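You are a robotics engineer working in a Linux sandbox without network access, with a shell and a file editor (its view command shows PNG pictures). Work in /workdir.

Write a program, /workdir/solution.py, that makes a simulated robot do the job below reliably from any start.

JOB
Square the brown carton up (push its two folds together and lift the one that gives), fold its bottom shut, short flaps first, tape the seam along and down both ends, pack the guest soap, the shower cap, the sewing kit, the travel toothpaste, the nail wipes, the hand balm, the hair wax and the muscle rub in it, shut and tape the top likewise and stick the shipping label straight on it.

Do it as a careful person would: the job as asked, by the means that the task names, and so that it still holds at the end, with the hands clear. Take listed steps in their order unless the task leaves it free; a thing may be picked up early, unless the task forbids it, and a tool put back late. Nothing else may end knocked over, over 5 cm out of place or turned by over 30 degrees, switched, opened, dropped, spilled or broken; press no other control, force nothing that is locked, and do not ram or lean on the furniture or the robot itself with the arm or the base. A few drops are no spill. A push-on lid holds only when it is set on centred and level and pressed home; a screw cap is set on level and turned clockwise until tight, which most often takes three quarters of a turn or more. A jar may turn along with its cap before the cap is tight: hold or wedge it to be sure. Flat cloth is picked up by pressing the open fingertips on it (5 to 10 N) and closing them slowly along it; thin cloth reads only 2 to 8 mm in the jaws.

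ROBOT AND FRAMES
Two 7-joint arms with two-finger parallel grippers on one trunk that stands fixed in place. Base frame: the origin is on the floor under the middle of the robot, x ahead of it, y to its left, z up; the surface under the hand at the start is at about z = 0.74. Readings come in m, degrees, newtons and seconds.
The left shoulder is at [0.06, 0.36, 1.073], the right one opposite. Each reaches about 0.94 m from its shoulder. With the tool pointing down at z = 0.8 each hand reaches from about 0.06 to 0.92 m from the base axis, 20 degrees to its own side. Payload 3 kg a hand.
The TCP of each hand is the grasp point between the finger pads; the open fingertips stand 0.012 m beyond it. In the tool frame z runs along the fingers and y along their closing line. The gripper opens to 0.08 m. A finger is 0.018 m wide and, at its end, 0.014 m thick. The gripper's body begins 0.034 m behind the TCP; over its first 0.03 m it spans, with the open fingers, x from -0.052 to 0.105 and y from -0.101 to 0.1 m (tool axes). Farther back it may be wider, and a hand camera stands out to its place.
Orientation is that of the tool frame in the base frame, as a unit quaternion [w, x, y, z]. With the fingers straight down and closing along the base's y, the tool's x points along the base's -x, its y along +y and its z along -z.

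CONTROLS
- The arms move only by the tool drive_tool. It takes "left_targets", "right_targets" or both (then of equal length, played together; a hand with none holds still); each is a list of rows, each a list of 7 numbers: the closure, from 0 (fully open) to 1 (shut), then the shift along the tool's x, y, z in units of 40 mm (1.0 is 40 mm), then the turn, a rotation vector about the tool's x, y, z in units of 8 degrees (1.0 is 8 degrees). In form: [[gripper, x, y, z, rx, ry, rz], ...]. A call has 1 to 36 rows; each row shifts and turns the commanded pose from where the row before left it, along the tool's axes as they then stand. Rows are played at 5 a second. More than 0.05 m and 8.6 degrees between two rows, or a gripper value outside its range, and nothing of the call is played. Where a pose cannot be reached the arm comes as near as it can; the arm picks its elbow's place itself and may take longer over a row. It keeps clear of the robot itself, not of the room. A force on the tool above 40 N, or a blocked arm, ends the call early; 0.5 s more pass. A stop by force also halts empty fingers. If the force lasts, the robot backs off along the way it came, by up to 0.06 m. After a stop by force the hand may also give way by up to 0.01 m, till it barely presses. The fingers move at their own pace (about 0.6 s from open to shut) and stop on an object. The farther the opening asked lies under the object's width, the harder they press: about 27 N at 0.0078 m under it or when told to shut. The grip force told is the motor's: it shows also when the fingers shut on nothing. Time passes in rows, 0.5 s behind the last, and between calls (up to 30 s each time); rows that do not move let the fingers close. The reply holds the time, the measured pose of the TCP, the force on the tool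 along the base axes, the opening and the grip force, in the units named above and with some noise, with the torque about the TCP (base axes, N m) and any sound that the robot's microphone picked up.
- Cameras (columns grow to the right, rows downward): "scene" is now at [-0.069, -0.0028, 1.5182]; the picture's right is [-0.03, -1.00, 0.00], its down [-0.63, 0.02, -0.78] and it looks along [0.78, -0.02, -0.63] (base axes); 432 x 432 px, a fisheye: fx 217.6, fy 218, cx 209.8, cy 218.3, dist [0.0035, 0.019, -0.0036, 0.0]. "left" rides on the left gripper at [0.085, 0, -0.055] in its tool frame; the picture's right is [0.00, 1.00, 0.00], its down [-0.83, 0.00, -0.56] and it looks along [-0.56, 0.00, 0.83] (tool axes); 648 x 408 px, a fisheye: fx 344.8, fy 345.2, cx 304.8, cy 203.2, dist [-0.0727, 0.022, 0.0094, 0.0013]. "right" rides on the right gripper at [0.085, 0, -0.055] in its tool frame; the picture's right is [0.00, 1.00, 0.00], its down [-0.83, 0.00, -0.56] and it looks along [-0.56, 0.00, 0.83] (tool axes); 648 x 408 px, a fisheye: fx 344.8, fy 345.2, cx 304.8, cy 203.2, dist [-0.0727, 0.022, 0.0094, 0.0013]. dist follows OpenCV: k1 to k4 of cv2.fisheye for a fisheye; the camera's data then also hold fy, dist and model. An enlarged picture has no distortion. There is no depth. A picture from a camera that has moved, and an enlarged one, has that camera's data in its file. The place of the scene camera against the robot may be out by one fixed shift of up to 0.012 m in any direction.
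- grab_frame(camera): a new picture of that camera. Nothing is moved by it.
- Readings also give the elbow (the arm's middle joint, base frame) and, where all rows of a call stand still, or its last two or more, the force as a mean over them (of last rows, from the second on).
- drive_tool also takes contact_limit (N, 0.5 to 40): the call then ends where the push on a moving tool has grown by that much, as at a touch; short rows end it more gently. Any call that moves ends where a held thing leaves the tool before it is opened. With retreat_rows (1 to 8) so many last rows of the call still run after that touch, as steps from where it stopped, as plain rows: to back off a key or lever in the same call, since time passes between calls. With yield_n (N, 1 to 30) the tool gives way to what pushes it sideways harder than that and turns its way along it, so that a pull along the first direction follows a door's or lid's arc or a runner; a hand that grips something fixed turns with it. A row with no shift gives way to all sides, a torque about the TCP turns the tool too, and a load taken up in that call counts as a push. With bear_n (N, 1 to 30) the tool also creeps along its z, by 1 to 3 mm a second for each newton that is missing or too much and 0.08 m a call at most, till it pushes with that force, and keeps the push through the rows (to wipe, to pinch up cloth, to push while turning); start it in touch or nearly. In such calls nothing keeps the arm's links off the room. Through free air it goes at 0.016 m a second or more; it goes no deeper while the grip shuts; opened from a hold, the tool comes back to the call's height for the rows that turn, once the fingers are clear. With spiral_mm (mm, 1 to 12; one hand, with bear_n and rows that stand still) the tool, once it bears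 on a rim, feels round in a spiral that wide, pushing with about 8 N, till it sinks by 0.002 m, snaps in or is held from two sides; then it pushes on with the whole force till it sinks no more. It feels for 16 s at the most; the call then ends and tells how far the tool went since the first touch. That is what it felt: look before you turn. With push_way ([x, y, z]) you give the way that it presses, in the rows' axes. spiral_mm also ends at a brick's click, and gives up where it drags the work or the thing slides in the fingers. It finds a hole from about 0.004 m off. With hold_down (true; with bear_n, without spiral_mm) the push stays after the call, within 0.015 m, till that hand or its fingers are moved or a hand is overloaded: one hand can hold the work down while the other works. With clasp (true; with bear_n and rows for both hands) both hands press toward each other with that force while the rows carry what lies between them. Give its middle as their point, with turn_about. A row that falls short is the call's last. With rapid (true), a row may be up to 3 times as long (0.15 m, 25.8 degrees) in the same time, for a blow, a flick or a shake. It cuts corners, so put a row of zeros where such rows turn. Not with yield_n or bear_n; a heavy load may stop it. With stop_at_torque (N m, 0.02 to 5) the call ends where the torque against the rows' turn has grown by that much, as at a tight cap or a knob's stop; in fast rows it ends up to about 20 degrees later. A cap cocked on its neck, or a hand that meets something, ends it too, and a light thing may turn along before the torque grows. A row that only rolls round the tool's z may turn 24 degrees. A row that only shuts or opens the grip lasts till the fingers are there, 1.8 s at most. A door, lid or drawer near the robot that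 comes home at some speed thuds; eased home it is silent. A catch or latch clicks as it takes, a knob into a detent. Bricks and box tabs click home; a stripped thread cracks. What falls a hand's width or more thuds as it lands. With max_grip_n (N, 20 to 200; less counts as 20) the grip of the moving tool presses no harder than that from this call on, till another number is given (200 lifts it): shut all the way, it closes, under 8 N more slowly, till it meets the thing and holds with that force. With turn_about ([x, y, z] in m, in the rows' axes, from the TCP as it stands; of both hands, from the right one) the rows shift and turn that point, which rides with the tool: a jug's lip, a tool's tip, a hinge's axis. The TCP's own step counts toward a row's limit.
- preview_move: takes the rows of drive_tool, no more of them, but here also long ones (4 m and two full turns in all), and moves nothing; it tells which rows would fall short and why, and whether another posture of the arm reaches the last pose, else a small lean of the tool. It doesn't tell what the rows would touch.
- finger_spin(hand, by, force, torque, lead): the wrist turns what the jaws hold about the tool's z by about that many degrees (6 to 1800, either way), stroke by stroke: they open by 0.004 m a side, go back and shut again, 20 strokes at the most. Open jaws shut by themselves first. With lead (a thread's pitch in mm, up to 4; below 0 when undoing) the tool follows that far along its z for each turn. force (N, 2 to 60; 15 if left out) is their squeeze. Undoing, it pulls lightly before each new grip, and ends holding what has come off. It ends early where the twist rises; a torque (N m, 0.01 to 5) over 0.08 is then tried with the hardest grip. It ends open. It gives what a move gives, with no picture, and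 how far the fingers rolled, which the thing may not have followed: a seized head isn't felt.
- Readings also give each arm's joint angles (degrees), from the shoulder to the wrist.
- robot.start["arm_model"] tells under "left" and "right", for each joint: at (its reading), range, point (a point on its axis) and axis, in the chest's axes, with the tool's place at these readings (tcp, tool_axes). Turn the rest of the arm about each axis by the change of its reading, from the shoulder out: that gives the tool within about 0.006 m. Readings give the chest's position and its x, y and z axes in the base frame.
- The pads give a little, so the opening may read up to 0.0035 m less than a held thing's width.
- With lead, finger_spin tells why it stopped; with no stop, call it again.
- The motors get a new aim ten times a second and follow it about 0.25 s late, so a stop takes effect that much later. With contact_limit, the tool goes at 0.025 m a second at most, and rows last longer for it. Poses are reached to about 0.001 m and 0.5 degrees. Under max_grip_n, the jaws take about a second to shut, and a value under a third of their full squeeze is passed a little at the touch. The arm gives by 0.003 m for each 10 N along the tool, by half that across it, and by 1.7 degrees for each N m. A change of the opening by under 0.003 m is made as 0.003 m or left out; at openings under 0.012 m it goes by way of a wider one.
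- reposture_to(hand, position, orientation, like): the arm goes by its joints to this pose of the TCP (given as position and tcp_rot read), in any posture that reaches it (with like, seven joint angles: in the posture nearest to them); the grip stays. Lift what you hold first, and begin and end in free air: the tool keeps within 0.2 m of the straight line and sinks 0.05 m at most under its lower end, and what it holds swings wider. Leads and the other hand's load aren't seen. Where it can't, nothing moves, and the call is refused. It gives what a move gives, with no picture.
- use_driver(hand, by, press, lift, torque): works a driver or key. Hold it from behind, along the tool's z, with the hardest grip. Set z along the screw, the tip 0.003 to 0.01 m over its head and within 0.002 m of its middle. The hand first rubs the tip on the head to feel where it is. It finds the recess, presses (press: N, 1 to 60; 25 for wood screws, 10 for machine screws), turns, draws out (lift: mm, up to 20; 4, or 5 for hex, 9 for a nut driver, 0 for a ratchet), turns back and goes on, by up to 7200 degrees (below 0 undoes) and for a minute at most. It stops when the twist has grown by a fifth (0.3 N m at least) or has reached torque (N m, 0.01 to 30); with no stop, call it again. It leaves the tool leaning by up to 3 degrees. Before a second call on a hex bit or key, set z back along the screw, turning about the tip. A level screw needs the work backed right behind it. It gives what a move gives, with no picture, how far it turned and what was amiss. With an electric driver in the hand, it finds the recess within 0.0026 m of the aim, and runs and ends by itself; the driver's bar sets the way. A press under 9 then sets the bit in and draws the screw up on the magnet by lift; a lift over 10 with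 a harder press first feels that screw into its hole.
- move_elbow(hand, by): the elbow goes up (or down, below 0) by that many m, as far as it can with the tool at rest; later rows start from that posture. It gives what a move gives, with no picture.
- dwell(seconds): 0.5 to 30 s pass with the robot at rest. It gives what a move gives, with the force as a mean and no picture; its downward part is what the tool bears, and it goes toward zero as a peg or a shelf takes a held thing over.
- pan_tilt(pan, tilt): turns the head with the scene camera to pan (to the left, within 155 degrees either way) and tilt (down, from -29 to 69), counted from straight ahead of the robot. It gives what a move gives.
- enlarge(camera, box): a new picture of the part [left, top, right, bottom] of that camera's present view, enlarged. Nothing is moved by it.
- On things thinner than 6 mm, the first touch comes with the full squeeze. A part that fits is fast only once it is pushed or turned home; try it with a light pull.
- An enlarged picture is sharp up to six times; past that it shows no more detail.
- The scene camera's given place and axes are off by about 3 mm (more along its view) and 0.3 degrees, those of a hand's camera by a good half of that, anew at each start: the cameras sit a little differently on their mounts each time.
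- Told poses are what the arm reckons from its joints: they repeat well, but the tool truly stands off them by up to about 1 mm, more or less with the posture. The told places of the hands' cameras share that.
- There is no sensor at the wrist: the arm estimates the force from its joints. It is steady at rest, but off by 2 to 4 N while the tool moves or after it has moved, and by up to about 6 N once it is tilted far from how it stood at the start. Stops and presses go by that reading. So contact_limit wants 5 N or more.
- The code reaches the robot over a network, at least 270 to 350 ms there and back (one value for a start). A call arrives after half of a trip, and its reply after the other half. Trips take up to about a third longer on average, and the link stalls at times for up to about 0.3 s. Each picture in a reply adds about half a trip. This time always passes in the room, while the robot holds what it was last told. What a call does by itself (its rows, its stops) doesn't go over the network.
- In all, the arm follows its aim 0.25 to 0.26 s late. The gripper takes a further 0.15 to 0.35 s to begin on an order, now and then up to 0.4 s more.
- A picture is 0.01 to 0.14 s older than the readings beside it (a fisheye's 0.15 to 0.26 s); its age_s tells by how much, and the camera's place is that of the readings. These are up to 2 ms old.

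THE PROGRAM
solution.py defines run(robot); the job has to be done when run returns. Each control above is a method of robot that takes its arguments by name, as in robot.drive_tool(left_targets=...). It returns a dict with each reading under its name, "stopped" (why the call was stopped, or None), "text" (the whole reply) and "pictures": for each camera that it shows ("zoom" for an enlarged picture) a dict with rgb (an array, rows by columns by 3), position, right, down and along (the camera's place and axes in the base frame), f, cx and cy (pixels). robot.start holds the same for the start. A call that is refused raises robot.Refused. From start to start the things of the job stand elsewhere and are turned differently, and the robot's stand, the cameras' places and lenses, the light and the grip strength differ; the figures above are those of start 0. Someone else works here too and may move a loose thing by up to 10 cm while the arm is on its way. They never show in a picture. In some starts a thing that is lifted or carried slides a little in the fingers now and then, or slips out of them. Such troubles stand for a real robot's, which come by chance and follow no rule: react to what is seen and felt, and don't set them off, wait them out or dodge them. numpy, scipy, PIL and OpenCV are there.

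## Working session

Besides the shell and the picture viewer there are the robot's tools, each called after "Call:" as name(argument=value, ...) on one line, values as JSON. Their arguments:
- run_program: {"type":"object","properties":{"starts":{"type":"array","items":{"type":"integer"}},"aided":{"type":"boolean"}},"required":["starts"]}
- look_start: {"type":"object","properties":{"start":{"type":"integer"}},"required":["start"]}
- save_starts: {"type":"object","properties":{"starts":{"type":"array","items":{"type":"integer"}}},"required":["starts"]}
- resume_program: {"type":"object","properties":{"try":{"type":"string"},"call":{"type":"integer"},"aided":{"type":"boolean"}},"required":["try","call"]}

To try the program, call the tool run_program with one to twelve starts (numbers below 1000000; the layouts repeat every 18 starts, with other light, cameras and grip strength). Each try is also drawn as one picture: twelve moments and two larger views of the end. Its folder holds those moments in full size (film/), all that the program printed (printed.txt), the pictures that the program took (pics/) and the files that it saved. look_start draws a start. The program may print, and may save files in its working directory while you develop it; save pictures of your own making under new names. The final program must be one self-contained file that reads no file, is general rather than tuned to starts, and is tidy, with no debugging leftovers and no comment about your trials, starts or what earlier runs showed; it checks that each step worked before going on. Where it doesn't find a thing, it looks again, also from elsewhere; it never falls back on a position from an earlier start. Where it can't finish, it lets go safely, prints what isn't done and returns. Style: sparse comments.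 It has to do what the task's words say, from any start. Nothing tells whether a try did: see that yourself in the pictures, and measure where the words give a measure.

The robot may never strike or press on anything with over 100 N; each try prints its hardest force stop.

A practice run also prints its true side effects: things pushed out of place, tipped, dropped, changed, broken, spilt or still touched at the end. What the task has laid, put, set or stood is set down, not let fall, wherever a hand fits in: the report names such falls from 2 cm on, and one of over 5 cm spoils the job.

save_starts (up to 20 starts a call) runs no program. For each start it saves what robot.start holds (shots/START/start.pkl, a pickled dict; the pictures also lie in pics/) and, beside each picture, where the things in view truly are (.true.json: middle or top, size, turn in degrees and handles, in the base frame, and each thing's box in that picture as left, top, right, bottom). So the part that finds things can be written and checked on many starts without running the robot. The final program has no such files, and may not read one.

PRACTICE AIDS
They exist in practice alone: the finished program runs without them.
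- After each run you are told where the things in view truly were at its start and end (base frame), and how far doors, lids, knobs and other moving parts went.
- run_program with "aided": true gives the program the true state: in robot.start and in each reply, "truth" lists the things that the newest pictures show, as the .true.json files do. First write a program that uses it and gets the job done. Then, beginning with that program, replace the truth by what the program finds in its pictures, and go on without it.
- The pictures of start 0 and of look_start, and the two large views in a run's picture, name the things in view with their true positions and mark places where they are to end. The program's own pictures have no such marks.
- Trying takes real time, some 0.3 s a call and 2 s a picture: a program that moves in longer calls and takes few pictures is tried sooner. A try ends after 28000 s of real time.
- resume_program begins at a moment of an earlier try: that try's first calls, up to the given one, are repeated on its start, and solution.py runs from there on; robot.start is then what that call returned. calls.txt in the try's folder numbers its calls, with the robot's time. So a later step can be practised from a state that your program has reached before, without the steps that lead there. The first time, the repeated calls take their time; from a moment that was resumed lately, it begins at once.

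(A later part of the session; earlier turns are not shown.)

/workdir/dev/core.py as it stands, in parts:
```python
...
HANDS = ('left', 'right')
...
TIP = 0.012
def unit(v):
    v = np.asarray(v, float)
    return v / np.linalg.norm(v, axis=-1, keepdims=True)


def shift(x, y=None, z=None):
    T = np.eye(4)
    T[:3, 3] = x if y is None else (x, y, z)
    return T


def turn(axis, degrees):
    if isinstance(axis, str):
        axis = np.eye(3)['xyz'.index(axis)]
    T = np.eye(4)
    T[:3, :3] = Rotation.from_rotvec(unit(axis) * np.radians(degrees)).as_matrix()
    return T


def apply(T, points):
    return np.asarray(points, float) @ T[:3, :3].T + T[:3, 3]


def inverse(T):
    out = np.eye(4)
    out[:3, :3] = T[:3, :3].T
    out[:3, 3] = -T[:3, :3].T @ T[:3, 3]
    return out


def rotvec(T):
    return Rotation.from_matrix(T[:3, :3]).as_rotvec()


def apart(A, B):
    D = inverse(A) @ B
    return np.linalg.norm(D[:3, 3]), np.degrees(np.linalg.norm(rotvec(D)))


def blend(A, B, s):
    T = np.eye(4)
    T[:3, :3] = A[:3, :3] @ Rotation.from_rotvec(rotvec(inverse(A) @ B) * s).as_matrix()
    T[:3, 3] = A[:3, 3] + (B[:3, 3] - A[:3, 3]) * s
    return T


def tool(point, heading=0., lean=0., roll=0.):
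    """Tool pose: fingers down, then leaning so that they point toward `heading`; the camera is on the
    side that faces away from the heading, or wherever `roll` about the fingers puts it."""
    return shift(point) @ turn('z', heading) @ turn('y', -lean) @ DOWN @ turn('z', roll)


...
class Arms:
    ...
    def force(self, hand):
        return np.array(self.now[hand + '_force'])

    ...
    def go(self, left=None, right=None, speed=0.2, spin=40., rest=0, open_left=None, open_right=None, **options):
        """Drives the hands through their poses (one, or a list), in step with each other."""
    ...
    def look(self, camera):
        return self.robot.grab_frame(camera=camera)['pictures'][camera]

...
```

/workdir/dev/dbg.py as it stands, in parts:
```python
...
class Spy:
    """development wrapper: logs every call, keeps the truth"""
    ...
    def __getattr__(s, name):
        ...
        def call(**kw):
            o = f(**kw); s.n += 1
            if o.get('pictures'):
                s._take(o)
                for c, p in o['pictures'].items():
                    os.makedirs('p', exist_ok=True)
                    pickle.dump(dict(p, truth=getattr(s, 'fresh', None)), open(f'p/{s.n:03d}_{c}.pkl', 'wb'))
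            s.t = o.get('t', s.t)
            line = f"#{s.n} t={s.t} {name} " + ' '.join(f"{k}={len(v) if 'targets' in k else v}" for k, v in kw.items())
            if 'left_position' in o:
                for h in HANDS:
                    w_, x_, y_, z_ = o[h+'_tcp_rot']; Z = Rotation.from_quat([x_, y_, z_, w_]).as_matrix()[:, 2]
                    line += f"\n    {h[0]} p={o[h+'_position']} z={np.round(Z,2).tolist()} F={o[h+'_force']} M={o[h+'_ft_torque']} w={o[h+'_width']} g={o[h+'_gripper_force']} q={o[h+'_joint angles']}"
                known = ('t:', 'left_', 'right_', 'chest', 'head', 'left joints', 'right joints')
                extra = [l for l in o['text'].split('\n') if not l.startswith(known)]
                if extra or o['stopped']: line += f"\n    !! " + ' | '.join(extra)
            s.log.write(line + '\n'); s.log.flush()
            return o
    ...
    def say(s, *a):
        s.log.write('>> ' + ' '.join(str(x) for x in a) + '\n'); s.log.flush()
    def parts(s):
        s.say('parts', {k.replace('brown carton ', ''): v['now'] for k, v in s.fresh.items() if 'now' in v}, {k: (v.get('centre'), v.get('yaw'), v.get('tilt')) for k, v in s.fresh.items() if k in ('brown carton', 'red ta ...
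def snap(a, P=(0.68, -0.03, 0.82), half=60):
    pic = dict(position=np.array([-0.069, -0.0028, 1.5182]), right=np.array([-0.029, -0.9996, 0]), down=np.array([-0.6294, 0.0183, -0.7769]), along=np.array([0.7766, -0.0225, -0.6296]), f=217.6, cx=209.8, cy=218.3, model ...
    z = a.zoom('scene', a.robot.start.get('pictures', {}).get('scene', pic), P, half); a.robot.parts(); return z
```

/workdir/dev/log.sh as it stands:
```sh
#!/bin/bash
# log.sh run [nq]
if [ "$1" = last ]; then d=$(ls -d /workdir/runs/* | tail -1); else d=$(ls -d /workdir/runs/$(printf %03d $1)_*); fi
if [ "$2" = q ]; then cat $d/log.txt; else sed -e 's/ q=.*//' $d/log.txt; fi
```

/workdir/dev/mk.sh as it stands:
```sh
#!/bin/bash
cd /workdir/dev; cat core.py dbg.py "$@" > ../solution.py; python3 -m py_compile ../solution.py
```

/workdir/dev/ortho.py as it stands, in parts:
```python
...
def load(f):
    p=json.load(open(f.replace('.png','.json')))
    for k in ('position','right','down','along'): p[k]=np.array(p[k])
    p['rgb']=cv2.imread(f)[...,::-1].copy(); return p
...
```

```bash
cd /workdir; dev/log.sh last q | grep -v -e enlarge -e grab -e '^    l ' | tr -d ' ,' | paste -s -d' ' | sed -e 's/#/\n#/g' -e 's/drive_toolright_targets//g' | cut -c1-260; dev/log.sh last | grep '^    l ' | sed -n '3p;4p;15p;20p'; python3 dev/show.py last 4 324
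```

```text
#1t=3.1drive_toolleft_targets=12right_targets=12 rp=[0.6783-0.340.8718]z=[-0.00.01-1.0]F=[0.00.2-1.2]M=[-0.01-0.060.03]w=0.05g=0.0q=[4.827.3-3.2112.12.640.7-2.0] 
#2t=5.6drive_toolleft_targets=8right_targets=8 rp=[0.6774-0.34040.7714]z=[0.00.0-1.0]F=[-1.00.80.4]M=[-0.04-0.190.08]w=0.05g=0.1q=[4.239.0-2.4110.43.330.6-2.4] 
#3t=7.3drive_toolleft_targets=4 rp=[0.6772-0.34040.7716]z=[0.00.0-1.0]F=[-0.91.00.4]M=[-0.04-0.180.03]w=0.05g=0.0q=[4.339.0-2.4110.43.330.6-2.4] 
#4t=9.3=4 rp=[0.6777-0.34040.7717]z=[0.00.0-1.0]F=[-1.90.70.6]M=[0.01-0.290.06]w=0.022g=44.4q=[4.339.0-2.4110.33.230.6-2.4] 
#6t=13.8=14 rp=[0.6776-0.34020.9712]z=[0.0-0.0-1.0]F=[-0.51.0-5.7]M=[-0.240.18-0.05]w=0.022g=44.6q=[5.017.9-3.4109.91.252.0-0.9] 
#8t=18.8=17 rp=[0.768-0.08351.0981]z=[0.01.00.01]F=[-0.6-1.2-5.7]M=[0.09-0.020.2]w=0.022g=44.5q=[-7.640.719.781.483.277.139.6] 
#9t=21.7=10 rp=[0.7676-0.0830.9639]z=[0.01.00.01]F=[0.6-1.3-5.9]M=[-0.05-0.150.18]w=0.022g=43.9q=[-5.552.817.179.083.277.629.7] 
#12t=24.7=5 rp=[0.7675-0.08350.9529]z=[0.01.00.01]F=[-0.5-0.8-6.8]M=[0.140.030.19]w=0.022g=44.1q=[-5.454.017.078.483.177.629.0] 
#13t=26.4=4 rp=[0.7675-0.08340.9491]z=[0.01.00.01]F=[-0.2-1.4-7.0]M=[0.13-0.030.26]w=0.022g=43.6q=[-5.454.417.078.383.077.628.8] 
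#14t=28.0=4 rp=[0.768-0.08270.9478]z=[-0.01.00.0]F=[-1.0-0.71.5]M=[-0.03-0.230.18]w=0.022g=43.8q=[-5.354.616.978.082.977.528.3] 
#15t=29.7=4 rp=[0.7685-0.08220.9476]z=[0.01.00.0]F=[-1.6-1.38.3]M=[-0.12-0.260.16]w=0.022g=44.1q=[-5.254.816.977.782.977.428.1] 
#17t=32.0=5 rp=[0.7589-0.08240.9472]z=[0.01.00.01]F=[0.60.06.5]M=[0.18-0.730.09]w=0.022g=43.9q=[-5.853.317.380.783.477.425.8] 
#18t=34.2=6 rp=[0.7386-0.08250.9473]z=[-0.01.00.01]F=[1.2-0.56.1]M=[0.23-0.730.26]w=0.022g=44.2q=[-6.749.917.986.784.277.123.3] 
#19t=36.4=7 rp=[0.709-0.08280.9474]z=[-0.01.00.01]F=[1.5-0.910.2]M=[-0.06-0.740.31]w=0.022g=44.0q=[-8.045.518.794.685.576.719.7] 
#20t=39.1=9 rp=[0.6692-0.08260.9473]z=[0.01.00.01]F=[1.4-1.99.7]M=[0.18-0.810.33]w=0.022g=44.5q=[-9.540.219.8104.087.376.815.4] >>parts{'leftwall':2.0'leftbottomflap':0.0'lefttopflap':0.0'frontbottomflap':0.1}{'browncarton':([0.7050.0350.742]-90.00)'redtapegun
#24t=42.9=6 rp=[0.6679-0.08360.9584]z=[0.01.00.01]F=[0.2-2.3-4.6]M=[-0.050.020.3]w=0.022g=43.8q=[-9.838.620.0104.987.476.817.9] 
#25t=45.7=10 rp=[0.6276-0.08330.9882]z=[0.01.00.01]F=[-0.1-0.1-6.7]M=[0.23-0.080.2]w=0.022g=43.8q=[-11.529.821.5114.789.877.416.7] 
#27t=48.9=9 rp=[0.6924-0.08350.9885]z=[0.01.0-0.0]F=[-0.4-0.9-5.2]M=[-0.06-0.060.23]w=0.022g=44.0q=[-9.438.320.0100.486.376.542.4] 
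#28t=51.6=9 rp=[0.7522-0.08290.9656]z=[-0.01.0-0.0]F=[0.1-0.5-6.5]M=[0.17-0.30.25]w=0.022g=43.6q=[-6.650.018.283.783.176.768.0] 
#29t=54.3=9 rp=[0.8024-0.08310.9242]z=[-0.01.00.0]F=[1.41.2-7.8]M=[0.23-0.260.32]w=0.022g=43.9q=[-3.564.516.463.780.578.393.0] 
#31t=57.0=9 rp=[0.8317-0.0830.872]z=[0.01.00.0]F=[2.0-1.1-4.9]M=[-0.07-0.430.44]w=0.022g=43.7q=[4.682.33.137.490.084.1118.7] !!righthandoutofreachapproachedasfarasthearmcan:row6(row6:joint7atitsend(1isattheshoulder);shortby0.005mand1.0degrees) 
#33t=58.7=6 rp=[0.8316-0.08290.8715]z=[0.01.00.0]F=[1.6-1.2-5.9]M=[-0.01-0.380.33]w=0.022g=44.5q=[4.682.33.237.489.984.0119.0] !!righthandoutofreachapproachedasfarasthearmcan:row1(row1:joint7atitsend(1isattheshoulder);shortby0.01mand3.0degrees) 
#35t=61.6=8 rp=[0.7977-0.08260.8847]z=[0.011.00.0]F=[1.3-0.9-5.3]M=[0.14-0.30.39]w=0.022g=44.2q=[3.667.24.362.290.583.3109.4] 
#37t=66.0=15 rp=[0.6578-0.08231.011]z=[0.01.00.0]F=[1.3-0.6-5.7]M=[0.09-0.260.4]w=0.022g=44.1q=[2.629.55.6109.094.083.060.6] >>parts{'leftwall':2.0'leftbottomflap':0.1'lefttopflap':0.0'frontbottomflap':0.1}{'browncarton':([0.7060.0350.742]-90.00)'redtapegun':(
    l p=[0.7011, 0.1206, 0.7628] z=[-0.0, -0.42, -0.91] F=[-1.3, 1.3, 11.6] M=[0.13, 0.28, 0.14] w=0.08 g=0.1
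    l p=[0.7011, 0.1206, 0.7628] z=[-0.0, -0.42, -0.91] F=[-1.2, 1.3, 11.7] M=[0.13, 0.27, 0.15] w=0.08 g=0.0
    l p=[0.7014, 0.1206, 0.7628] z=[0.0, -0.42, -0.91] F=[0.4, 0.8, 10.9] M=[0.12, 0.28, 0.15] w=0.08 g=0.0
    l p=[0.7015, 0.1206, 0.7628] z=[0.0, -0.42, -0.91] F=[-0.2, 0.6, 11.2] M=[0.14, 0.26, 0.14] w=0.08 g=0.1
/workdir/runs/009_start17 16
```

View /tmp/a.png

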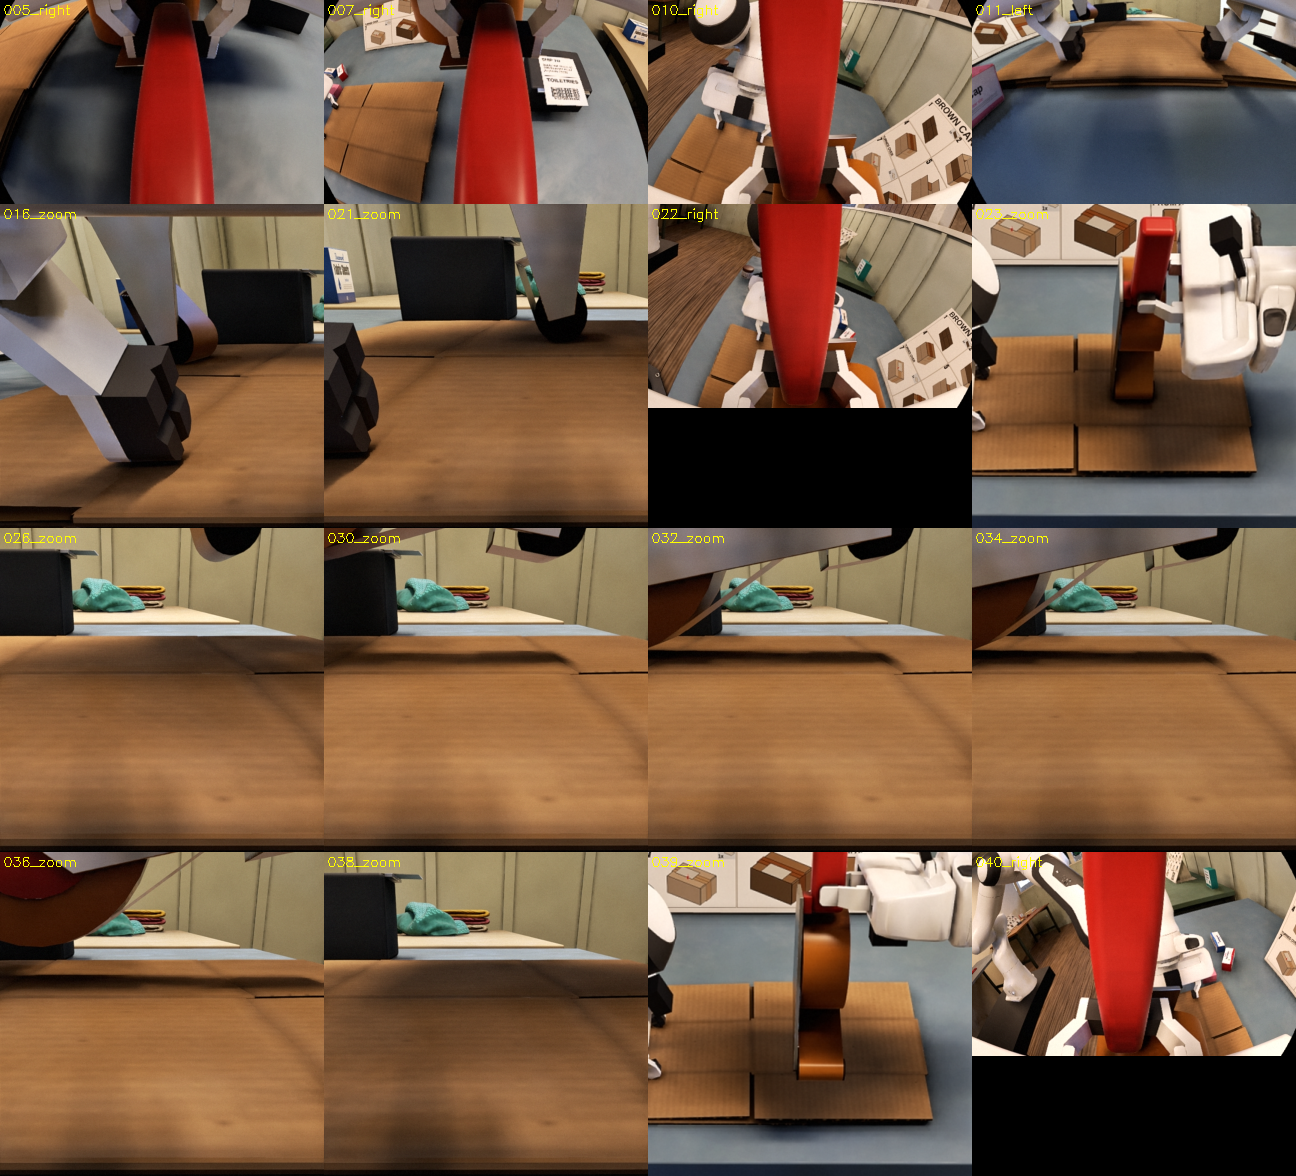

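```bash
cd /workdir
cat > dev/e3.py <<'E'
A, B, TH = 0.22, 0.15, 0.0035
def lying(x, y, yaw, th):
    t = np.radians(th)
    F = np.eye(4); F[:3, :3] = np.array([[0, -1, 0], [0, 0, 1], [-1, 0, 0]]).T
    return shift(x, y, 0.74 + TH) @ turn('z', yaw) @ F @ shift(B / 2 * np.cos(t), B / 2 * np.sin(t), 0)
def pinch(K, th, side, splay=12, back=0., psi=20, s=0.0):
    t = np.radians(th); d = np.array([np.cos(t), np.sin(t), 0]); n = np.array([np.sin(t), -np.cos(t), 0])
    T = shift(side * (A / 2 * np.eye(3)[0] + TH / 2 * n) + s * d + [0, 0, 0.047])
    T[:3, :3] = np.array([-d, -n, [0, 0, -1]]).T
    T[:3, 1] = np.cross(T[:3, 2], T[:3, 0])
    return K @ T @ turn('x', -side * splay) @ shift(0, 0, -0.063 - back) @ turn('y', psi)
def run(robot):
    r = Spy(robot); a = Arms(r)
    def drag(x, z): return tool([x, 0.035 + 0.05, z], -90), tool([x, 0.035 - 0.17, z], 90)
    a.go(*drag(.705, .80), open_left=.06, open_right=.06)
    a.go(*drag(.705, .7615), speed=.05, rest=2)
    a.go(*drag(.60, .7615), speed=.08, rest=2)
    a.go(*drag(.60, .82))
    C = shift(0.60, 0.035, 0.74)
    yl = 0.11; yr = -0.26
    L = lambda y, z, lean=12: C @ tool([0, y, z], -90, lean) @ shift(0.009, 0, -TIP)
    R = lambda y, z, lean=8: C @ tool([0, y, z], 90, -lean) @ shift(0.009, 0, -TIP)
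    a.go(L(yl + .006, .08), R(yr - .006, .08), open_left=0.05, open_right=0.05)
    snap(a, (0.6, 0, .78))
    R = lambda y, z, lean=8: C @ tool([0, y, z], -90, lean) @ shift(-0.009, 0, -TIP)
    a.go(right=tool([.6, -.2, .85]))
    a.go(right=R(yr - .006, .08))
    a.go(L(yl + .006, .004), R(yr - .006, .001), speed=.1, rest=2)
    a.go(L(yl - .004, .004), R(yr + .004, .001), speed=.02)
    a.go(right=R(yr + .004, .011), speed=.02)
    for d in (12, 15, 17, 19, 21):
        a.go(L(yl - d / 1000, .004), R(yr + d / 1000, .011 + (d - 12) / 2000), speed=.02, rest=2)
        if a.force('left')[1] < 15: break
    def arc(t):
        u = np.radians(t); s = -0.001 * max(0, t - 30)
        return L(yl + s, .004 + max(0, t - 40) * .0001, 12 + max(0, t - 40) * .55), R(s - 0.11 - 0.15 * np.cos(u) + .002, 0.15 * np.sin(u), 0)
    ps = [arc(t) for t in np.linspace(30, 70, 9)]
    a.go([p[0] for p in ps], [p[1] for p in ps], speed=.05, rest=2); snap(a, (0.6, 0, .78))
    a.go(shift(0, .02, 0) @ a.aim['left'], shift(0, -.085, -.01) @ a.aim['right'], speed=.05)
    a.go(tool([.56, .16, .95], -90, 12), shift(0, 0, .1) @ a.aim['right'])
    a.go(tool([.48, .16, .98], 0, 20), tool([.48, -.2, .98], 0, 20))
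    snap(a, (0.6, 0, .78)); a.look('left'); r.parts()
    c = r.truth['brown carton']; th = r.truth['brown carton left wall']['now']; x, y = c['centre'][:2]; yaw = c['yaw'] + 90
    def both(th, K=None, **k):
        K = lying(x, y, yaw, th) if K is None else K
        return pinch(K, th, -1, **k), pinch(K, th, 1, **k)
    l, rr = both(th, splay=0, back=.06)
    a.go(shift(0, 0, .1) @ l, shift(0, 0, .1) @ rr, open_left=.04, open_right=.04)
    a.go(l, rr, speed=.1); a.look('left')
    a.go(*both(th, splay=0), speed=.08, rest=1)
    a.go(open_left=0, open_right=0, rest=2)
    a.go(*both(th), speed=.08); snap(a, (0.55, 0, .78))
    def shear(t0, t1):
        ps = [both(t) for t in np.linspace(t0, t1, 8)[1:]]
        a.go([p[0] for p in ps], [p[1] for p in ps], speed=.06, spin=25, rest=2)
    shear(th, 90); snap(a, (0.55, 0, .78))
    shear(90, 120); snap(a, (0.55, 0, .78))
    shear(120, 90)
    a.go(open_left=.08, open_right=.08, rest=2); snap(a, (0.55, 0, .78))
E
dev/mk.sh e3.py
cat > dev/log.sh <<'E'
#!/bin/bash
# log.sh run [fields: regex of fields to keep, default p|F] [from] [to]
if [ "$1" = last ]; then d=$(ls -d /workdir/runs/* | tail -1); else d=$(ls -d /workdir/runs/$(printf %03d $1)_*); fi
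python3 - "$d/log.txt" "${2:-pF}" "${3:-0}" "${4:-99999}" <<'P'
import sys,re
keep=sys.argv[2]; n=0; out=[]
for l in open(sys.argv[1]):
    l=l.rstrip()
    if l.startswith('#'):
        n=int(l[1:].split()[0])
    if not int(sys.argv[3])<=n<=int(sys.argv[4]): continue
    if l.startswith('#'):
        hands=[h[0] for h in ('left','right') if h+'_targets' in l] or ['l','r']
        if 'b' in keep: hands=['l','r']
        if keep!='-' and 'enlarge' not in l and 'grab' not in l: out.append(re.sub(r'drive_tool |_targets|eft|ight','',l))
    elif l.startswith('    !!'): out.append(f'  #{n}'+l[3:260])
    elif l.startswith('    '):
        if l[4] in hands and keep!='-':
            f=re.findall(r'(\w)=(\[[^\]]*\]|\S+)',l); out[-1]+=' |'+l[4]+' '+' '.join(k+v.replace(', ',' ') for k,v in f if k in keep)
    else: out.append(f'  #{n} '+l.replace("'",''))
print('\n'.join(out))
P
E
```

```text
(no output)
```

Call:
run_program(starts=[17], aided=true)

```text
start 17: the program ran to its end; ended at 73 s after 37 calls; force stops 3, the hardest at 43 N; side effects: none; picture: runs/010_start17/film.png
truly, at the start (base frame, m): brown carton middle [0.705, 0.035, 0.742], turned -90.0 degrees; guest soap middle [0.786, 0.293, 0.753], turned 46.0 degrees; brown carton inside top [0.66, 0.035, 0.818], turned -90.0 degrees; shower cap middle [0.806, 0.185, 0.752], turned -95.0 degrees; sewing kit middle [0.642, 0.292, 0.751], turned -176.0 degrees; travel toothpaste middle [0.894, 0.299, 0.753], turned -99.0 degrees; nail wipes middle [0.886, 0.202, 0.755], turned 52.0 degrees; hand balm middle [0.763, 0.405, 0.758], turned -5.0 degrees; hair wax middle [0.552, 0.387, 0.758], turned 160.0 degrees; muscle rub middle [0.693, 0.42, 0.758], turned 9.0 degrees;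 shipping label middle [0.795, -0.455, 0.815], turned -90.0 degrees; brown carton back bottom flap middle [0.616, -0.115, 0.751], turned to 0.0 degrees (shut 90.0, open 0.0); brown carton front bottom flap middle [0.616, 0.035, 0.742], turned to 0.0 degrees (shut 90.0, open 0.0); brown carton left bottom flap middle [0.62, 0.07, 0.748], turned to 0.0 degrees (shut 90.0, open 0.0); brown carton back wall middle [0.705, -0.115, 0.751], turned to 178.0 degrees (shut 90.0, open 0.0); brown carton left wall middle [0.705, 0.07, 0.748], turned to 2.0 degrees (shut 90.0, open 0.0)
truly, at the end (base frame, m): brown carton middle [0.603, 0.005, 0.742], turned -90.0 degrees; guest soap middle [0.786, 0.293, 0.753], turned 46.0 degrees; brown carton inside top [0.558, 0.005, 0.818], turned -90.0 degrees; shower cap middle [0.806, 0.185, 0.752], turned -95.0 degrees; sewing kit middle [0.642, 0.292, 0.751], turned -176.0 degrees; travel toothpaste middle [0.894, 0.299, 0.753], turned -99.0 degrees; nail wipes middle [0.886, 0.202, 0.755], turned 52.0 degrees; hand balm middle [0.763, 0.405, 0.758], turned -5.0 degrees; hair wax middle [0.552, 0.387, 0.758], turned 160.0 degrees; muscle rub middle [0.693, 0.42, 0.758], turned 9.0 degrees; shipping label middle [0.795, -0.455, 0.815], turned -90.0 degrees; brown carton back bottom flap middle [0.514, -0.145, 0.751], turned to 0.0 degrees (shut 90.0, open 0.0); brown carton right bottom flap middle [0.518, -0.18, 0.744], turned to -0.0 degrees (shut 90.0, open 0.0); brown carton back wall middle [0.603, -0.145, 0.751], turned to 178.0 degrees (shut 90.0, open 0.0); brown carton left bottom flap middle [0.518, 0.04, 0.748], turned to 0.0 degrees (shut 90.0, open 0.0); brown carton left wall middle [0.603, 0.04, 0.748], turned to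 2.0 degrees (shut 90.0, open 0.0)
truly, parts that move: brown carton back bottom flap turns from 90 (shut) to 0 (open) degrees: 0 at the start, 0 to 0 on the way, 0 at the end; brown carton front bottom flap turns from 90 (shut) to 0 (open) degrees: 0 at the start, 0 to 0.1 on the way, 0.1 at the end; brown carton left bottom flap turns from 90 (shut) to 0 (open) degrees: 0 at the start, 0 to 0 on the way, 0 at the end; brown carton back wall turns from 90 (shut) to 0 (open) degrees: 178 at the start, 173.4 to 178 on the way, 178 at the end; brown carton left wall turns from 90 (shut) to 0 (open) degrees: 2 at the start, 2 to 6.6 on the way, 2 at the end; brown carton left top flap turns from 90 (shut) to 0 (open) degrees: 0 at the start, 0 to 0 on the way, 0 at the end; brown carton back top flap turns from 90 (shut) to 0 (open) degrees: 0 at the start, 0 to 0 on the way, 0 at the end; brown carton right bottom flap turns from 90 (shut) to 0 (open) degrees: -0 at the start, -0 to -0 on the way, -0 at the end
```

```bash
cd /workdir; dev/log.sh last Fw; python3 dev/show.py last 5 260
```

```text
#1 t=3.3 l=12 r=12 |l F[-0.1 -0.9 0.9] w0.06 |r F[0.4 -0.4 -1.8] w0.06
#2 t=5.3 l=6 r=6 |l F[1.6 1.2 3.0] w0.06 |r F[-1.5 0.4 5.1] w0.06
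#3 t=8.0 l=9 r=9 |l F[0.9 0.0 5.3] w0.06 |r F[2.9 0.1 4.7] w0.0596
#4 t=9.4 l=2 r=2 |l F[-0.9 0.6 1.0] w0.06 |r F[0.9 -0.6 -1.2] w0.06
#5 t=11.6 l=3 r=3 |l F[0.8 0.2 1.0] w0.05 |r F[-1.5 1.4 -1.5] w0.05
  #6 >> parts {left wall: 2.0, left bottom flap: 0.0, back wall: 178.0, left top flap: 0.0, right bottom flap: -0.0} {brown carton: ([0.601, 0.036, 0.742], -90.0, 0)}
#7 t=15.4 r=12 |r F[-0.3 -1.7 -0.7] w0.05
#8 t=18.7 r=12 |r F[-2.0 -0.1 -0.2] w0.05
#9 t=20.7 l=6 r=6 |l F[1.4 0.9 2.2] w0.05 |r F[-1.0 -0.4 -0.2] w0.05
  #9 !! stops so far: 1, the hardest at 40 N | stopped in row 6 (right hand): the force on the tool passed its limit at 40 N (the readings are from after the stop); the commanded pose is now the measured one
#10 t=22.2 l=3 r=3 |l F[0.1 9.6 2.6] w0.05 |r F[-0.9 -9.3 0.4] w0.05
  #10 !! stops so far: 1, the hardest at 40 N
#11 t=23.7 r=3 |r F[0.0 -9.2 -2.0] w0.05
  #11 !! stops so far: 1, the hardest at 40 N
#12 t=25.5 l=5 r=5 |l F[-1.2 25.7 3.8] w0.05 |r F[0.4 -24.2 -1.1] w0.05
  #12 !! stops so far: 1, the hardest at 40 N
#13 t=27.1 l=3 r=3 |l F[-1.8 32.2 4.1] w0.05 |r F[0.6 -29.7 -0.4] w0.05
  #13 !! stops so far: 1, the hardest at 40 N
#14 t=28.6 l=3 r=3 |l F[-1.8 34.6 4.4] w0.05 |r F[-0.3 -34.2 0.2] w0.05
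  #14 !! stops so far: 1, the hardest at 40 N
#15 t=30.1 l=3 r=3 |l F[-1.8 38.8 4.9] w0.05 |r F[0.0 -37.7 1.0] w0.05
  #15 !! stops so far: 1, the hardest at 40 N
#16 t=31.3 l=3 r=3 |l F[0.4 -0.1 1.4] w0.05 |r F[-0.9 1.6 -1.3] w0.05
  #16 !! stops so far: 2, the hardest at 43 N | stopped in row 2 (left hand): the force on the tool passed its limit at 43 N (the readings are from after the stop); the commanded pose is now the measured one
#17 t=35.1 l=17 r=17 |l F[-0.4 -0.2 1.7] w0.05 |r F[-0.3 0.7 0.1] w0.05
  #17 !! stops so far: 3, the hardest at 43 N | stopped in row 15 (left hand): the force on the tool passed its limit at 40 N (the readings are from after the stop); the commanded pose is now the measured one
  #18 >> parts {left wall: 2.0, left bottom flap: 0.0, left top flap: 0.0, back wall: 178.0, front bottom flap: 0.1} {brown carton: ([0.603, 0.005, 0.742], -90.0, 0)}
#19 t=38.4 l=9 r=9 |l F[-0.2 0.6 2.0] w0.05 |r F[-0.5 -0.5 0.0] w0.05
  #19 !! stops so far: 3, the hardest at 43 N
#20 t=40.3 l=5 r=5 |l F[0.1 0.2 0.3] w0.05 |r F[-1.8 1.6 -2.3] w0.05
  #20 !! stops so far: 3, the hardest at 43 N
#21 t=43.6 l=12 r=12 |l F[0.0 0.4 1.1] w0.05 |r F[-0.6 -0.3 -0.5] w0.05
  #21 !! stops so far: 3, the hardest at 43 N
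  #22 >> parts {back bottom flap: 0.0, right bottom flap: -0.0, left bottom flap: 0.0, back wall: 178.0, front bottom flap: 0.1} {brown carton: ([0.603, 0.005, 0.742], -90.0, 0)}
  #23 >> parts {back bottom flap: 0.0, right bottom flap: -0.0, left bottom flap: 0.0, back wall: 178.0, front bottom flap: 0.1} {brown carton: ([0.603, 0.005, 0.742], -90.0, 0)}
#24 t=51.8 l=13 r=13 |l F[-0.7 -0.1 0.8] w0.04 |r F[0.5 0.3 -1.5] w0.04
  #24 !! right hand out of reach, approached as far as the arm can: row 9 (row 9: joint 5 at its end (1 is at the shoulder); short by 0.011 m and 7.0 degrees) | stops so far: 3, the hardest at 43 N
#25 t=53.7 l=6 r=6 |l F[-0.4 -0.2 1.8] w0.04 |r F[0.3 1.2 -1.5] w0.04
  #25 !! right hand out of reach, approached as far as the arm can: row 1 (row 1: joint 5 at its end (1 is at the shoulder); short by 0.011 m and 0.0 degrees) | stops so far: 3, the hardest at 43 N
#27 t=56.2 l=5 r=5 |l F[0.2 -0.7 0.9] w0.04 |r F[1.4 0.6 -1.1] w0.04
  #27 !! stops so far: 3, the hardest at 43 N
#28 t=58.1 l=3 r=3 |l F[0.1 -0.6 0.9] w0.0 |r F[1.6 0.5 -1.5] w0.0
  #28 !! stops so far: 3, the hardest at 43 N
#29 t=59.6 l=2 r=2 |l F[-0.8 -0.8 2.0] w0.0 |r F[0.8 -1.1 -2.0] w0.0
  #29 !! stops so far: 3, the hardest at 43 N
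  #30 >> parts {right bottom flap: -0.0, back bottom flap: 0.0, left bottom flap: 0.0, front bottom flap: 0.1, back wall: 178.0} {brown carton: ([0.603, 0.005, 0.742], -90.0, 0)}
#31 t=65.1 l=23 r=23 |l F[-0.5 -0.2 1.1] w0.0 |r F[-0.3 -0.5 -0.6] w0.0
  #31 !! left hand out of reach, approached as far as the arm can: row 20 (row 20: joint 5, 7 at its end (1 is at the shoulder); short by 0.004 m and 2.0 degrees) | stops so far: 3, the hardest at 43 N
  #32 >> parts {back bottom flap: 0.0, back wall: 178.0, front bottom flap: 0.1, left bottom flap: 0.0, left wall: 2.0} {brown carton: ([0.603, 0.005, 0.742], -90.0, 0)}
#33 t=66.7 l=9 r=9 |l F[-1.0 -0.8 0.2] w0.0 |r F[-0.4 -0.4 -1.8] w0.0
  #33 !! left hand out of reach, approached as far as the arm can: row 1 (row 1: joint 5, 7 at its end (1 is at the shoulder); short by 0.005 m and 3.0 degrees) | stops so far: 3, the hardest at 43 N
  #34 >> parts {back bottom flap: 0.0, front bottom flap: 0.1, back wall: 178.0, left bottom flap: 0.0, left wall: 2.0} {brown carton: ([0.603, 0.005, 0.742], -90.0, 0)}
#35 t=70.0 l=9 r=9 |l F[-1.5 -0.1 1.9] w0.0 |r F[-0.7 -1.4 -2.3] w0.0
  #35 !! stops so far: 3, the hardest at 43 N
#36 t=72.0 l=3 r=3 |l F[-1.4 -0.1 1.7] w0.08 |r F[-0.6 -1.2 -2.5] w0.0796
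  #36 !! stops so far: 3, the hardest at 43 N
  #37 >> parts {back bottom flap: 0.0, right bottom flap: -0.0, back wall: 178.0, left bottom flap: 0.0, left wall: 2.0} {brown carton: ([0.603, 0.005, 0.742], -90.0, 0)}
/workdir/runs/010_start17 9
```

View /tmp/a.png

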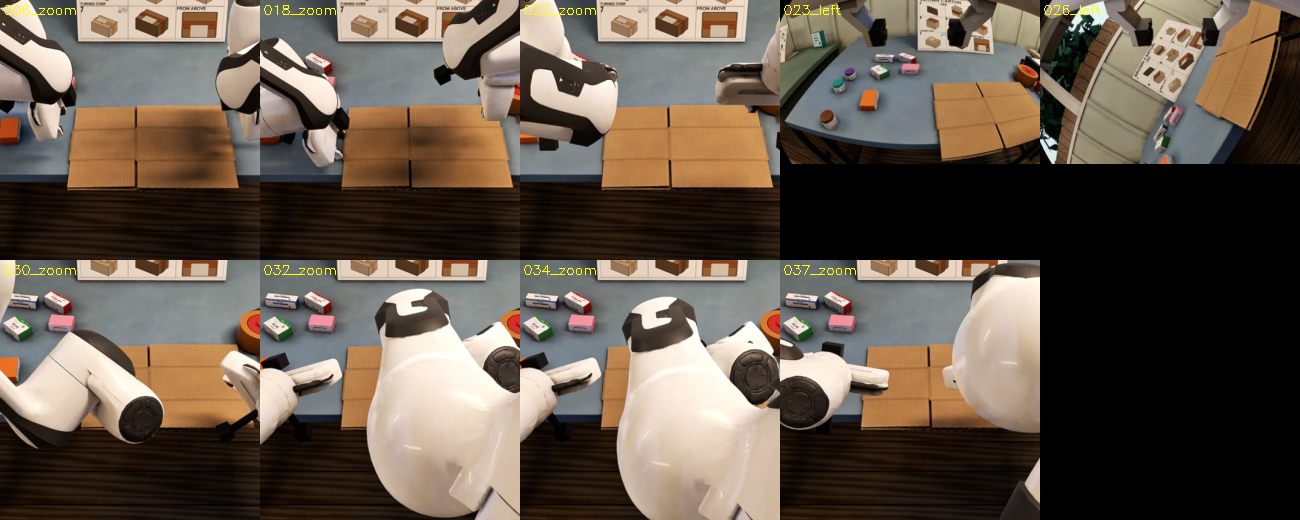

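```bash
cd /workdir; dev/log.sh last pz 8 13 | grep -v '!!'; dev/log.sh 8 pz 2 4; dev/log.sh last q 21 35 | grep -v -e '!!' -e '>>'
cat > dev/kin.py <<'E'
import sys; sys.path.insert(0,'/workdir/dev')
from core import *
import pickle
M=pickle.load(open('/workdir/shots/0/start.pkl','rb'))['arm_model']
CH=shift(0,0,1.073)
class Kin:
    def __init__(s,h):
        m=M[h]; s.q0=np.array(m['at']); s.rng=np.array(m['range']); s.pt=np.array(m['point'])+[0,0,1.073]; s.ax=unit(np.array(m['axis']))
        s.T0=shift(np.array(m['tcp'])+[0,0,1.073]); s.T0[:3,:3]=Rotation.from_matrix(np.array(m['tool_axes']).T).as_matrix()
    def fk(s,q):
        T=np.eye(4); P=[];Ax=[]
        for i in range(7):
            P.append(apply(T,s.pt[i])); Ax.append(T[:3,:3]@s.ax[i])
            T=T@shift(s.pt[i])@turn(s.ax[i],q[i]-s.q0[i])@shift(-s.pt[i])
        return T@s.T0,np.array(P),np.array(Ax)
    def ik(s,T,q,it=60,null=0.0):
        q=np.array(q,float); mid=s.rng.mean(1); half=(s.rng[:,1]-s.rng[:,0])/2
        for _ in range(it):
            F,P,Ax=s.fk(q); e=np.r_[T[:3,3]-F[:3,3],0.3*rotvec(T@inverse(F))]
            J=np.vstack([np.cross(Ax,F[:3,3]-P).T,0.3*Ax.T]); Jp=J.T@np.linalg.inv(J@J.T+1e-4*np.eye(6))
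            dq=np.degrees(Jp@e)-null*(np.eye(7)-Jp@J)@(((q-mid)/half)**5*20)
            q=np.clip(q+dq*min(1,10/(np.abs(dq).max()+1e-9)),s.rng[:,0],s.rng[:,1])
            if np.linalg.norm(e)<1e-4 and not null: break
        return q,apart(s.fk(q)[0],T)
    def path(s,Ts,q=None,null=0.0):
        q=s.q0 if q is None else q; out=[]
        for T in Ts:
            F=s.fk(q)[0]; d,a=apart(F,T); n=int(max(d/.04,a/8))+1
            for i in range(n): q,e=s.ik(blend(F,T,(i+1)/n),q,it=15,null=null)
            out.append((q,e))
        return out
K={h:Kin(h) for h in HANDS}
E
python3 - <<'E'
import sys; sys.path.insert(0,'/workdir/dev')
from kin import *
np.set_printoptions(precision=3,suppress=True,linewidth=200)
print(K['right'].fk([4.6,82.3,3.1,37.4,90.0,84.1,118.7])[0][:3,3])
for lean in (40,50,60,70,80):
    for x in (0.49,0.56):
        q,e=K['left'].path([tool([x,.11,.85],0,lean),tool([x,.11,.81],0,lean)])[-1]; print(lean,x,q.round(0),np.array(e))
E
```

```text
#8 t=18.7 r=12 |r p[0.6002 -0.2379 0.8328] z[-0.0 -0.14 -0.99]
#9 t=20.7 l=6 r=6 |l p[0.6008 0.1621 0.754] z[-0.0 -0.21 -0.98] |r p[0.6004 -0.239 0.7534] z[-0.0 -0.14 -0.99]
#10 t=22.2 l=3 r=3 |l p[0.6007 0.1567 0.7542] z[0.0 -0.2 -0.98] |r p[0.6 -0.2325 0.7539] z[-0.0 -0.14 -0.99]
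#11 t=23.7 r=3 |r p[0.6001 -0.2322 0.7634] z[-0.0 -0.14 -0.99]
#12 t=25.5 l=5 r=5 |l p[0.6017 0.1557 0.7541] z[0.0 -0.19 -0.98] |r p[0.5998 -0.2324 0.7623] z[-0.0 -0.15 -0.99]
#13 t=27.1 l=3 r=3 |l p[0.6019 0.1555 0.7541] z[0.0 -0.19 -0.98] |r p[0.6 -0.2321 0.7647] z[-0.0 -0.15 -0.99]
#2 t=5.2 l=6 r=6 |l p[0.7046 0.1624 0.7542] z[-0.0 -0.21 -0.98] |r p[0.7049 -0.2385 0.7535] z[-0.0 -0.14 -0.99]
#3 t=6.7 l=3 r=3 |l p[0.7053 0.1568 0.7543] z[-0.0 -0.21 -0.98] |r p[0.7055 -0.2325 0.7539] z[-0.0 -0.14 -0.99]
#4 t=8.1 r=3 |r p[0.7045 -0.2322 0.7623] z[-0.0 -0.14 -0.99]
#21 t=43.6 l=12 r=12 |l q[-31.2 -23.0 63.0 152.8 26.3 22.6 10.3] |r q[33.6 -14.9 -14.0 155.5 -28.5 22.4 44.5]
#24 t=51.8 l=13 r=13 |l q[14.2 20.1 41.5 140.6 -92.9 78.5 84.1] |r q[-52.2 -45.1 93.4 163.3 164.0 48.0 -59.3]
#25 t=53.7 l=6 r=6 |l q[15.8 23.8 40.8 138.8 -93.8 80.7 85.5] |r q[-53.8 -39.2 91.9 163.1 163.8 47.0 -65.6]
#27 t=56.2 l=5 r=5 |l q[14.1 28.3 35.8 133.6 -100.5 78.4 83.6] |r q[-72.3 -41.5 104.7 153.4 162.6 49.6 -65.3]
#28 t=58.1 l=3 r=3 |l q[14.1 28.3 35.8 133.6 -100.5 78.3 83.6] |r q[-72.2 -41.5 104.7 153.4 162.6 49.5 -65.3]
#29 t=59.6 l=2 r=2 |l q[6.6 21.1 37.6 136.9 -99.8 61.9 75.1] |r q[-93.0 -27.5 116.6 156.6 163.2 65.9 -89.2]
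#31 t=65.1 l=23 r=23 |l q[-78.1 78.0 75.8 159.8 -163.6 66.0 118.8] |r q[-63.8 -46.9 109.4 135.9 142.2 11.1 -114.3]
#33 t=66.7 l=9 r=9 |l q[-78.6 78.2 75.8 159.8 -163.8 65.3 119.2] |r q[-63.5 -48.4 110.6 134.8 140.4 8.6 -114.3]
#35 t=70.0 l=9 r=9 |l q[-63.5 69.4 84.4 154.8 -141.2 77.4 97.5] |r q[-65.5 -38.5 103.1 143.0 151.2 25.2 -111.4]
[ 0.832 -0.083  0.872]
40 0.49 [ -41.   51.   68.  143. -128.   58.  119.] [0.    1.984]
40 0.56 [ -24.   39.   49.  130. -123.   40.  119.] [0.    4.807]
50 0.49 [ -46.   66.   70.  148. -144.   76.  119.] [0.   0.22]
50 0.56 [ -40.   59.   65.  136. -141.   64.  119.] [0.    0.355]
60 0.49 [ -46.   73.   67.  150. -159.   87.  119.] [0.    0.072]
60 0.56 [ -43.   69.   66.  139. -156.   77.  119.] [0.    0.063]
70 0.49 [ -42.   72.   62.  151. -164.   95.  119.] [0.02 7.6 ]
70 0.56 [ -42.   71.   62.  141. -164.   85.  119.] [0.015 5.303]
80 0.49 [ -35.   68.   56.  151. -164.  103.  119.] [ 0.045 18.291]
80 0.56 [ -36.   68.   57.  142. -164.   93.  119.] [ 0.043 16.073]
```

```bash
cd /workdir
python3 - <<'E'
s=open('/workdir/dev/dbg.py').read()
s=s.replace("known = ('t:',","known = ('stops so far', 't:',")
s+='''
def save(a, name, **state):
    pickle.dump(dict(aim=a.aim, opening=a.opening, **state), open(name + '.pkl', 'wb')); a.robot.say('CHECKPOINT', name, 'call', a.robot.n)
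def load(a, path):
    s = pickle.load(open(path, 'rb')); a.aim = s['aim']; a.opening = s['opening']; return s
'''
open('/workdir/dev/dbg.py','w').write(s)
E
cat > dev/e3.py <<'E'
A, B, TH = 0.22, 0.15, 0.0035
def run(robot):
    r = Spy(robot); a = Arms(r)
    def drag(x, z): return tool([x, 0.035 + 0.09, z], 90), tool([x, 0.035 - 0.2, z], -90)
    a.go(*drag(.705, .775), open_left=.06, open_right=.06)
    a.go(*drag(.705, .7615), speed=.03, rest=1)
    a.go(*drag(.645, .7615), speed=.08, rest=1)
    a.go(*drag(.645, .78))
    C = shift(0.645, 0.036, 0.74)
    yl = 0.11; yr = -0.26
    L = lambda y, z, lean=10: C @ tool([0, y, z], 90, -lean) @ shift(-0.009, 0, -TIP)
    R = lambda y, z, lean=8: C @ tool([0, y, z], -90, lean) @ shift(-0.009, 0, -TIP)
    a.go(L(yl + .006, .03), R(yr - .006, .03), open_left=0.06, open_right=0.06)
    a.go(L(yl + .006, .0035), R(yr - .006, .002), speed=.03, rest=1)
    a.go(L(yl - .016, .0035), R(yr + .016, .002), speed=.03, rest=2)
    def arc(t, sq=0.002):
        u = np.radians(t); s = -0.002 * np.clip(t - 35, 0, 40); lean = max(10, t - 31)
        return L(yl + s - sq + .002 + TH * np.sin(u) * (t > 30), .0005 + .018 * np.sin(np.radians(lean)), lean), R(s - 0.11 - 0.15 * np.cos(u) + sq, 0.15 * np.sin(u) - .004, 8 * np.clip((40 - t) / 30, 0, 1))
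    def follow(ps, **k): a.go([p[0] for p in ps], [p[1] for p in ps], **k)
    follow([arc(t, q) for t, q in ((6, .016), (10, .014), (15, .010), (20, .007), (30, .004), (35, .003))], speed=.03, rest=2); snap(a, (0.62, 0, .80))
    follow([arc(t) for t in np.linspace(40, 78, 8)], speed=.06, rest=2); snap(a, (0.62, 0, .80))
    lf = a.aim['left']
    a.go(right=[shift(0, -.08 + .002 * np.clip(t - 35, 0, 40), 0) @ arc(t)[1] for t in np.linspace(75, 38, 6)], speed=.08)
    a.go(left=shift(0, .01, .02) @ lf); snap(a, (0.62, 0, .80))
    save(a, 'rest1')
    th = r.truth['brown carton left wall']['now']; c = r.truth['brown carton']['centre']; C = shift(c[0], c[1], 0.74)
    def arc2(t, gap=0, s=.066):
        u = np.radians(t); lean = np.interp(t, (45, 120), (45, 60)); m = np.interp(t, (70, 120), (0, -.01))
        return L(m + yl - s * np.cos(u) + (TH + gap) * np.sin(u), TH + s * np.sin(u) + (TH + gap) * np.cos(u), lean), R(m - 0.11 - 0.15 * np.cos(u) - gap - TH * np.sin(u) * np.clip((t - 30) / 60, 0, 1), 0.15 * np.sin(u) - .006, 0)
    a.go(*arc2(th, .012), speed=.1); a.go(*arc2(th), speed=.03)
    follow([arc2(t, -.001) for t in np.linspace(th, 90, 8)], speed=.06, rest=2); snap(a, (0.62, 0, .80))
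    follow([arc2(t, -.001) for t in np.linspace(90, 120, 6)], speed=.06, rest=2); snap(a, (0.62, 0, .80))
    follow([arc2(t, .001) for t in np.linspace(120, 85, 6)], speed=.06)
    a.go(shift(0, .03, .02) @ a.aim['left'], shift(0, -.03, .02) @ a.aim['right']); snap(a, (0.62, 0, .80))
    r.dwell(seconds=5); snap(a, (0.62, 0, .80))
    r.dwell(seconds=.5)
    save(a, 'rest2', truth=r.truth)
E
dev/mk.sh e3.py
```

```text
(no output)
```

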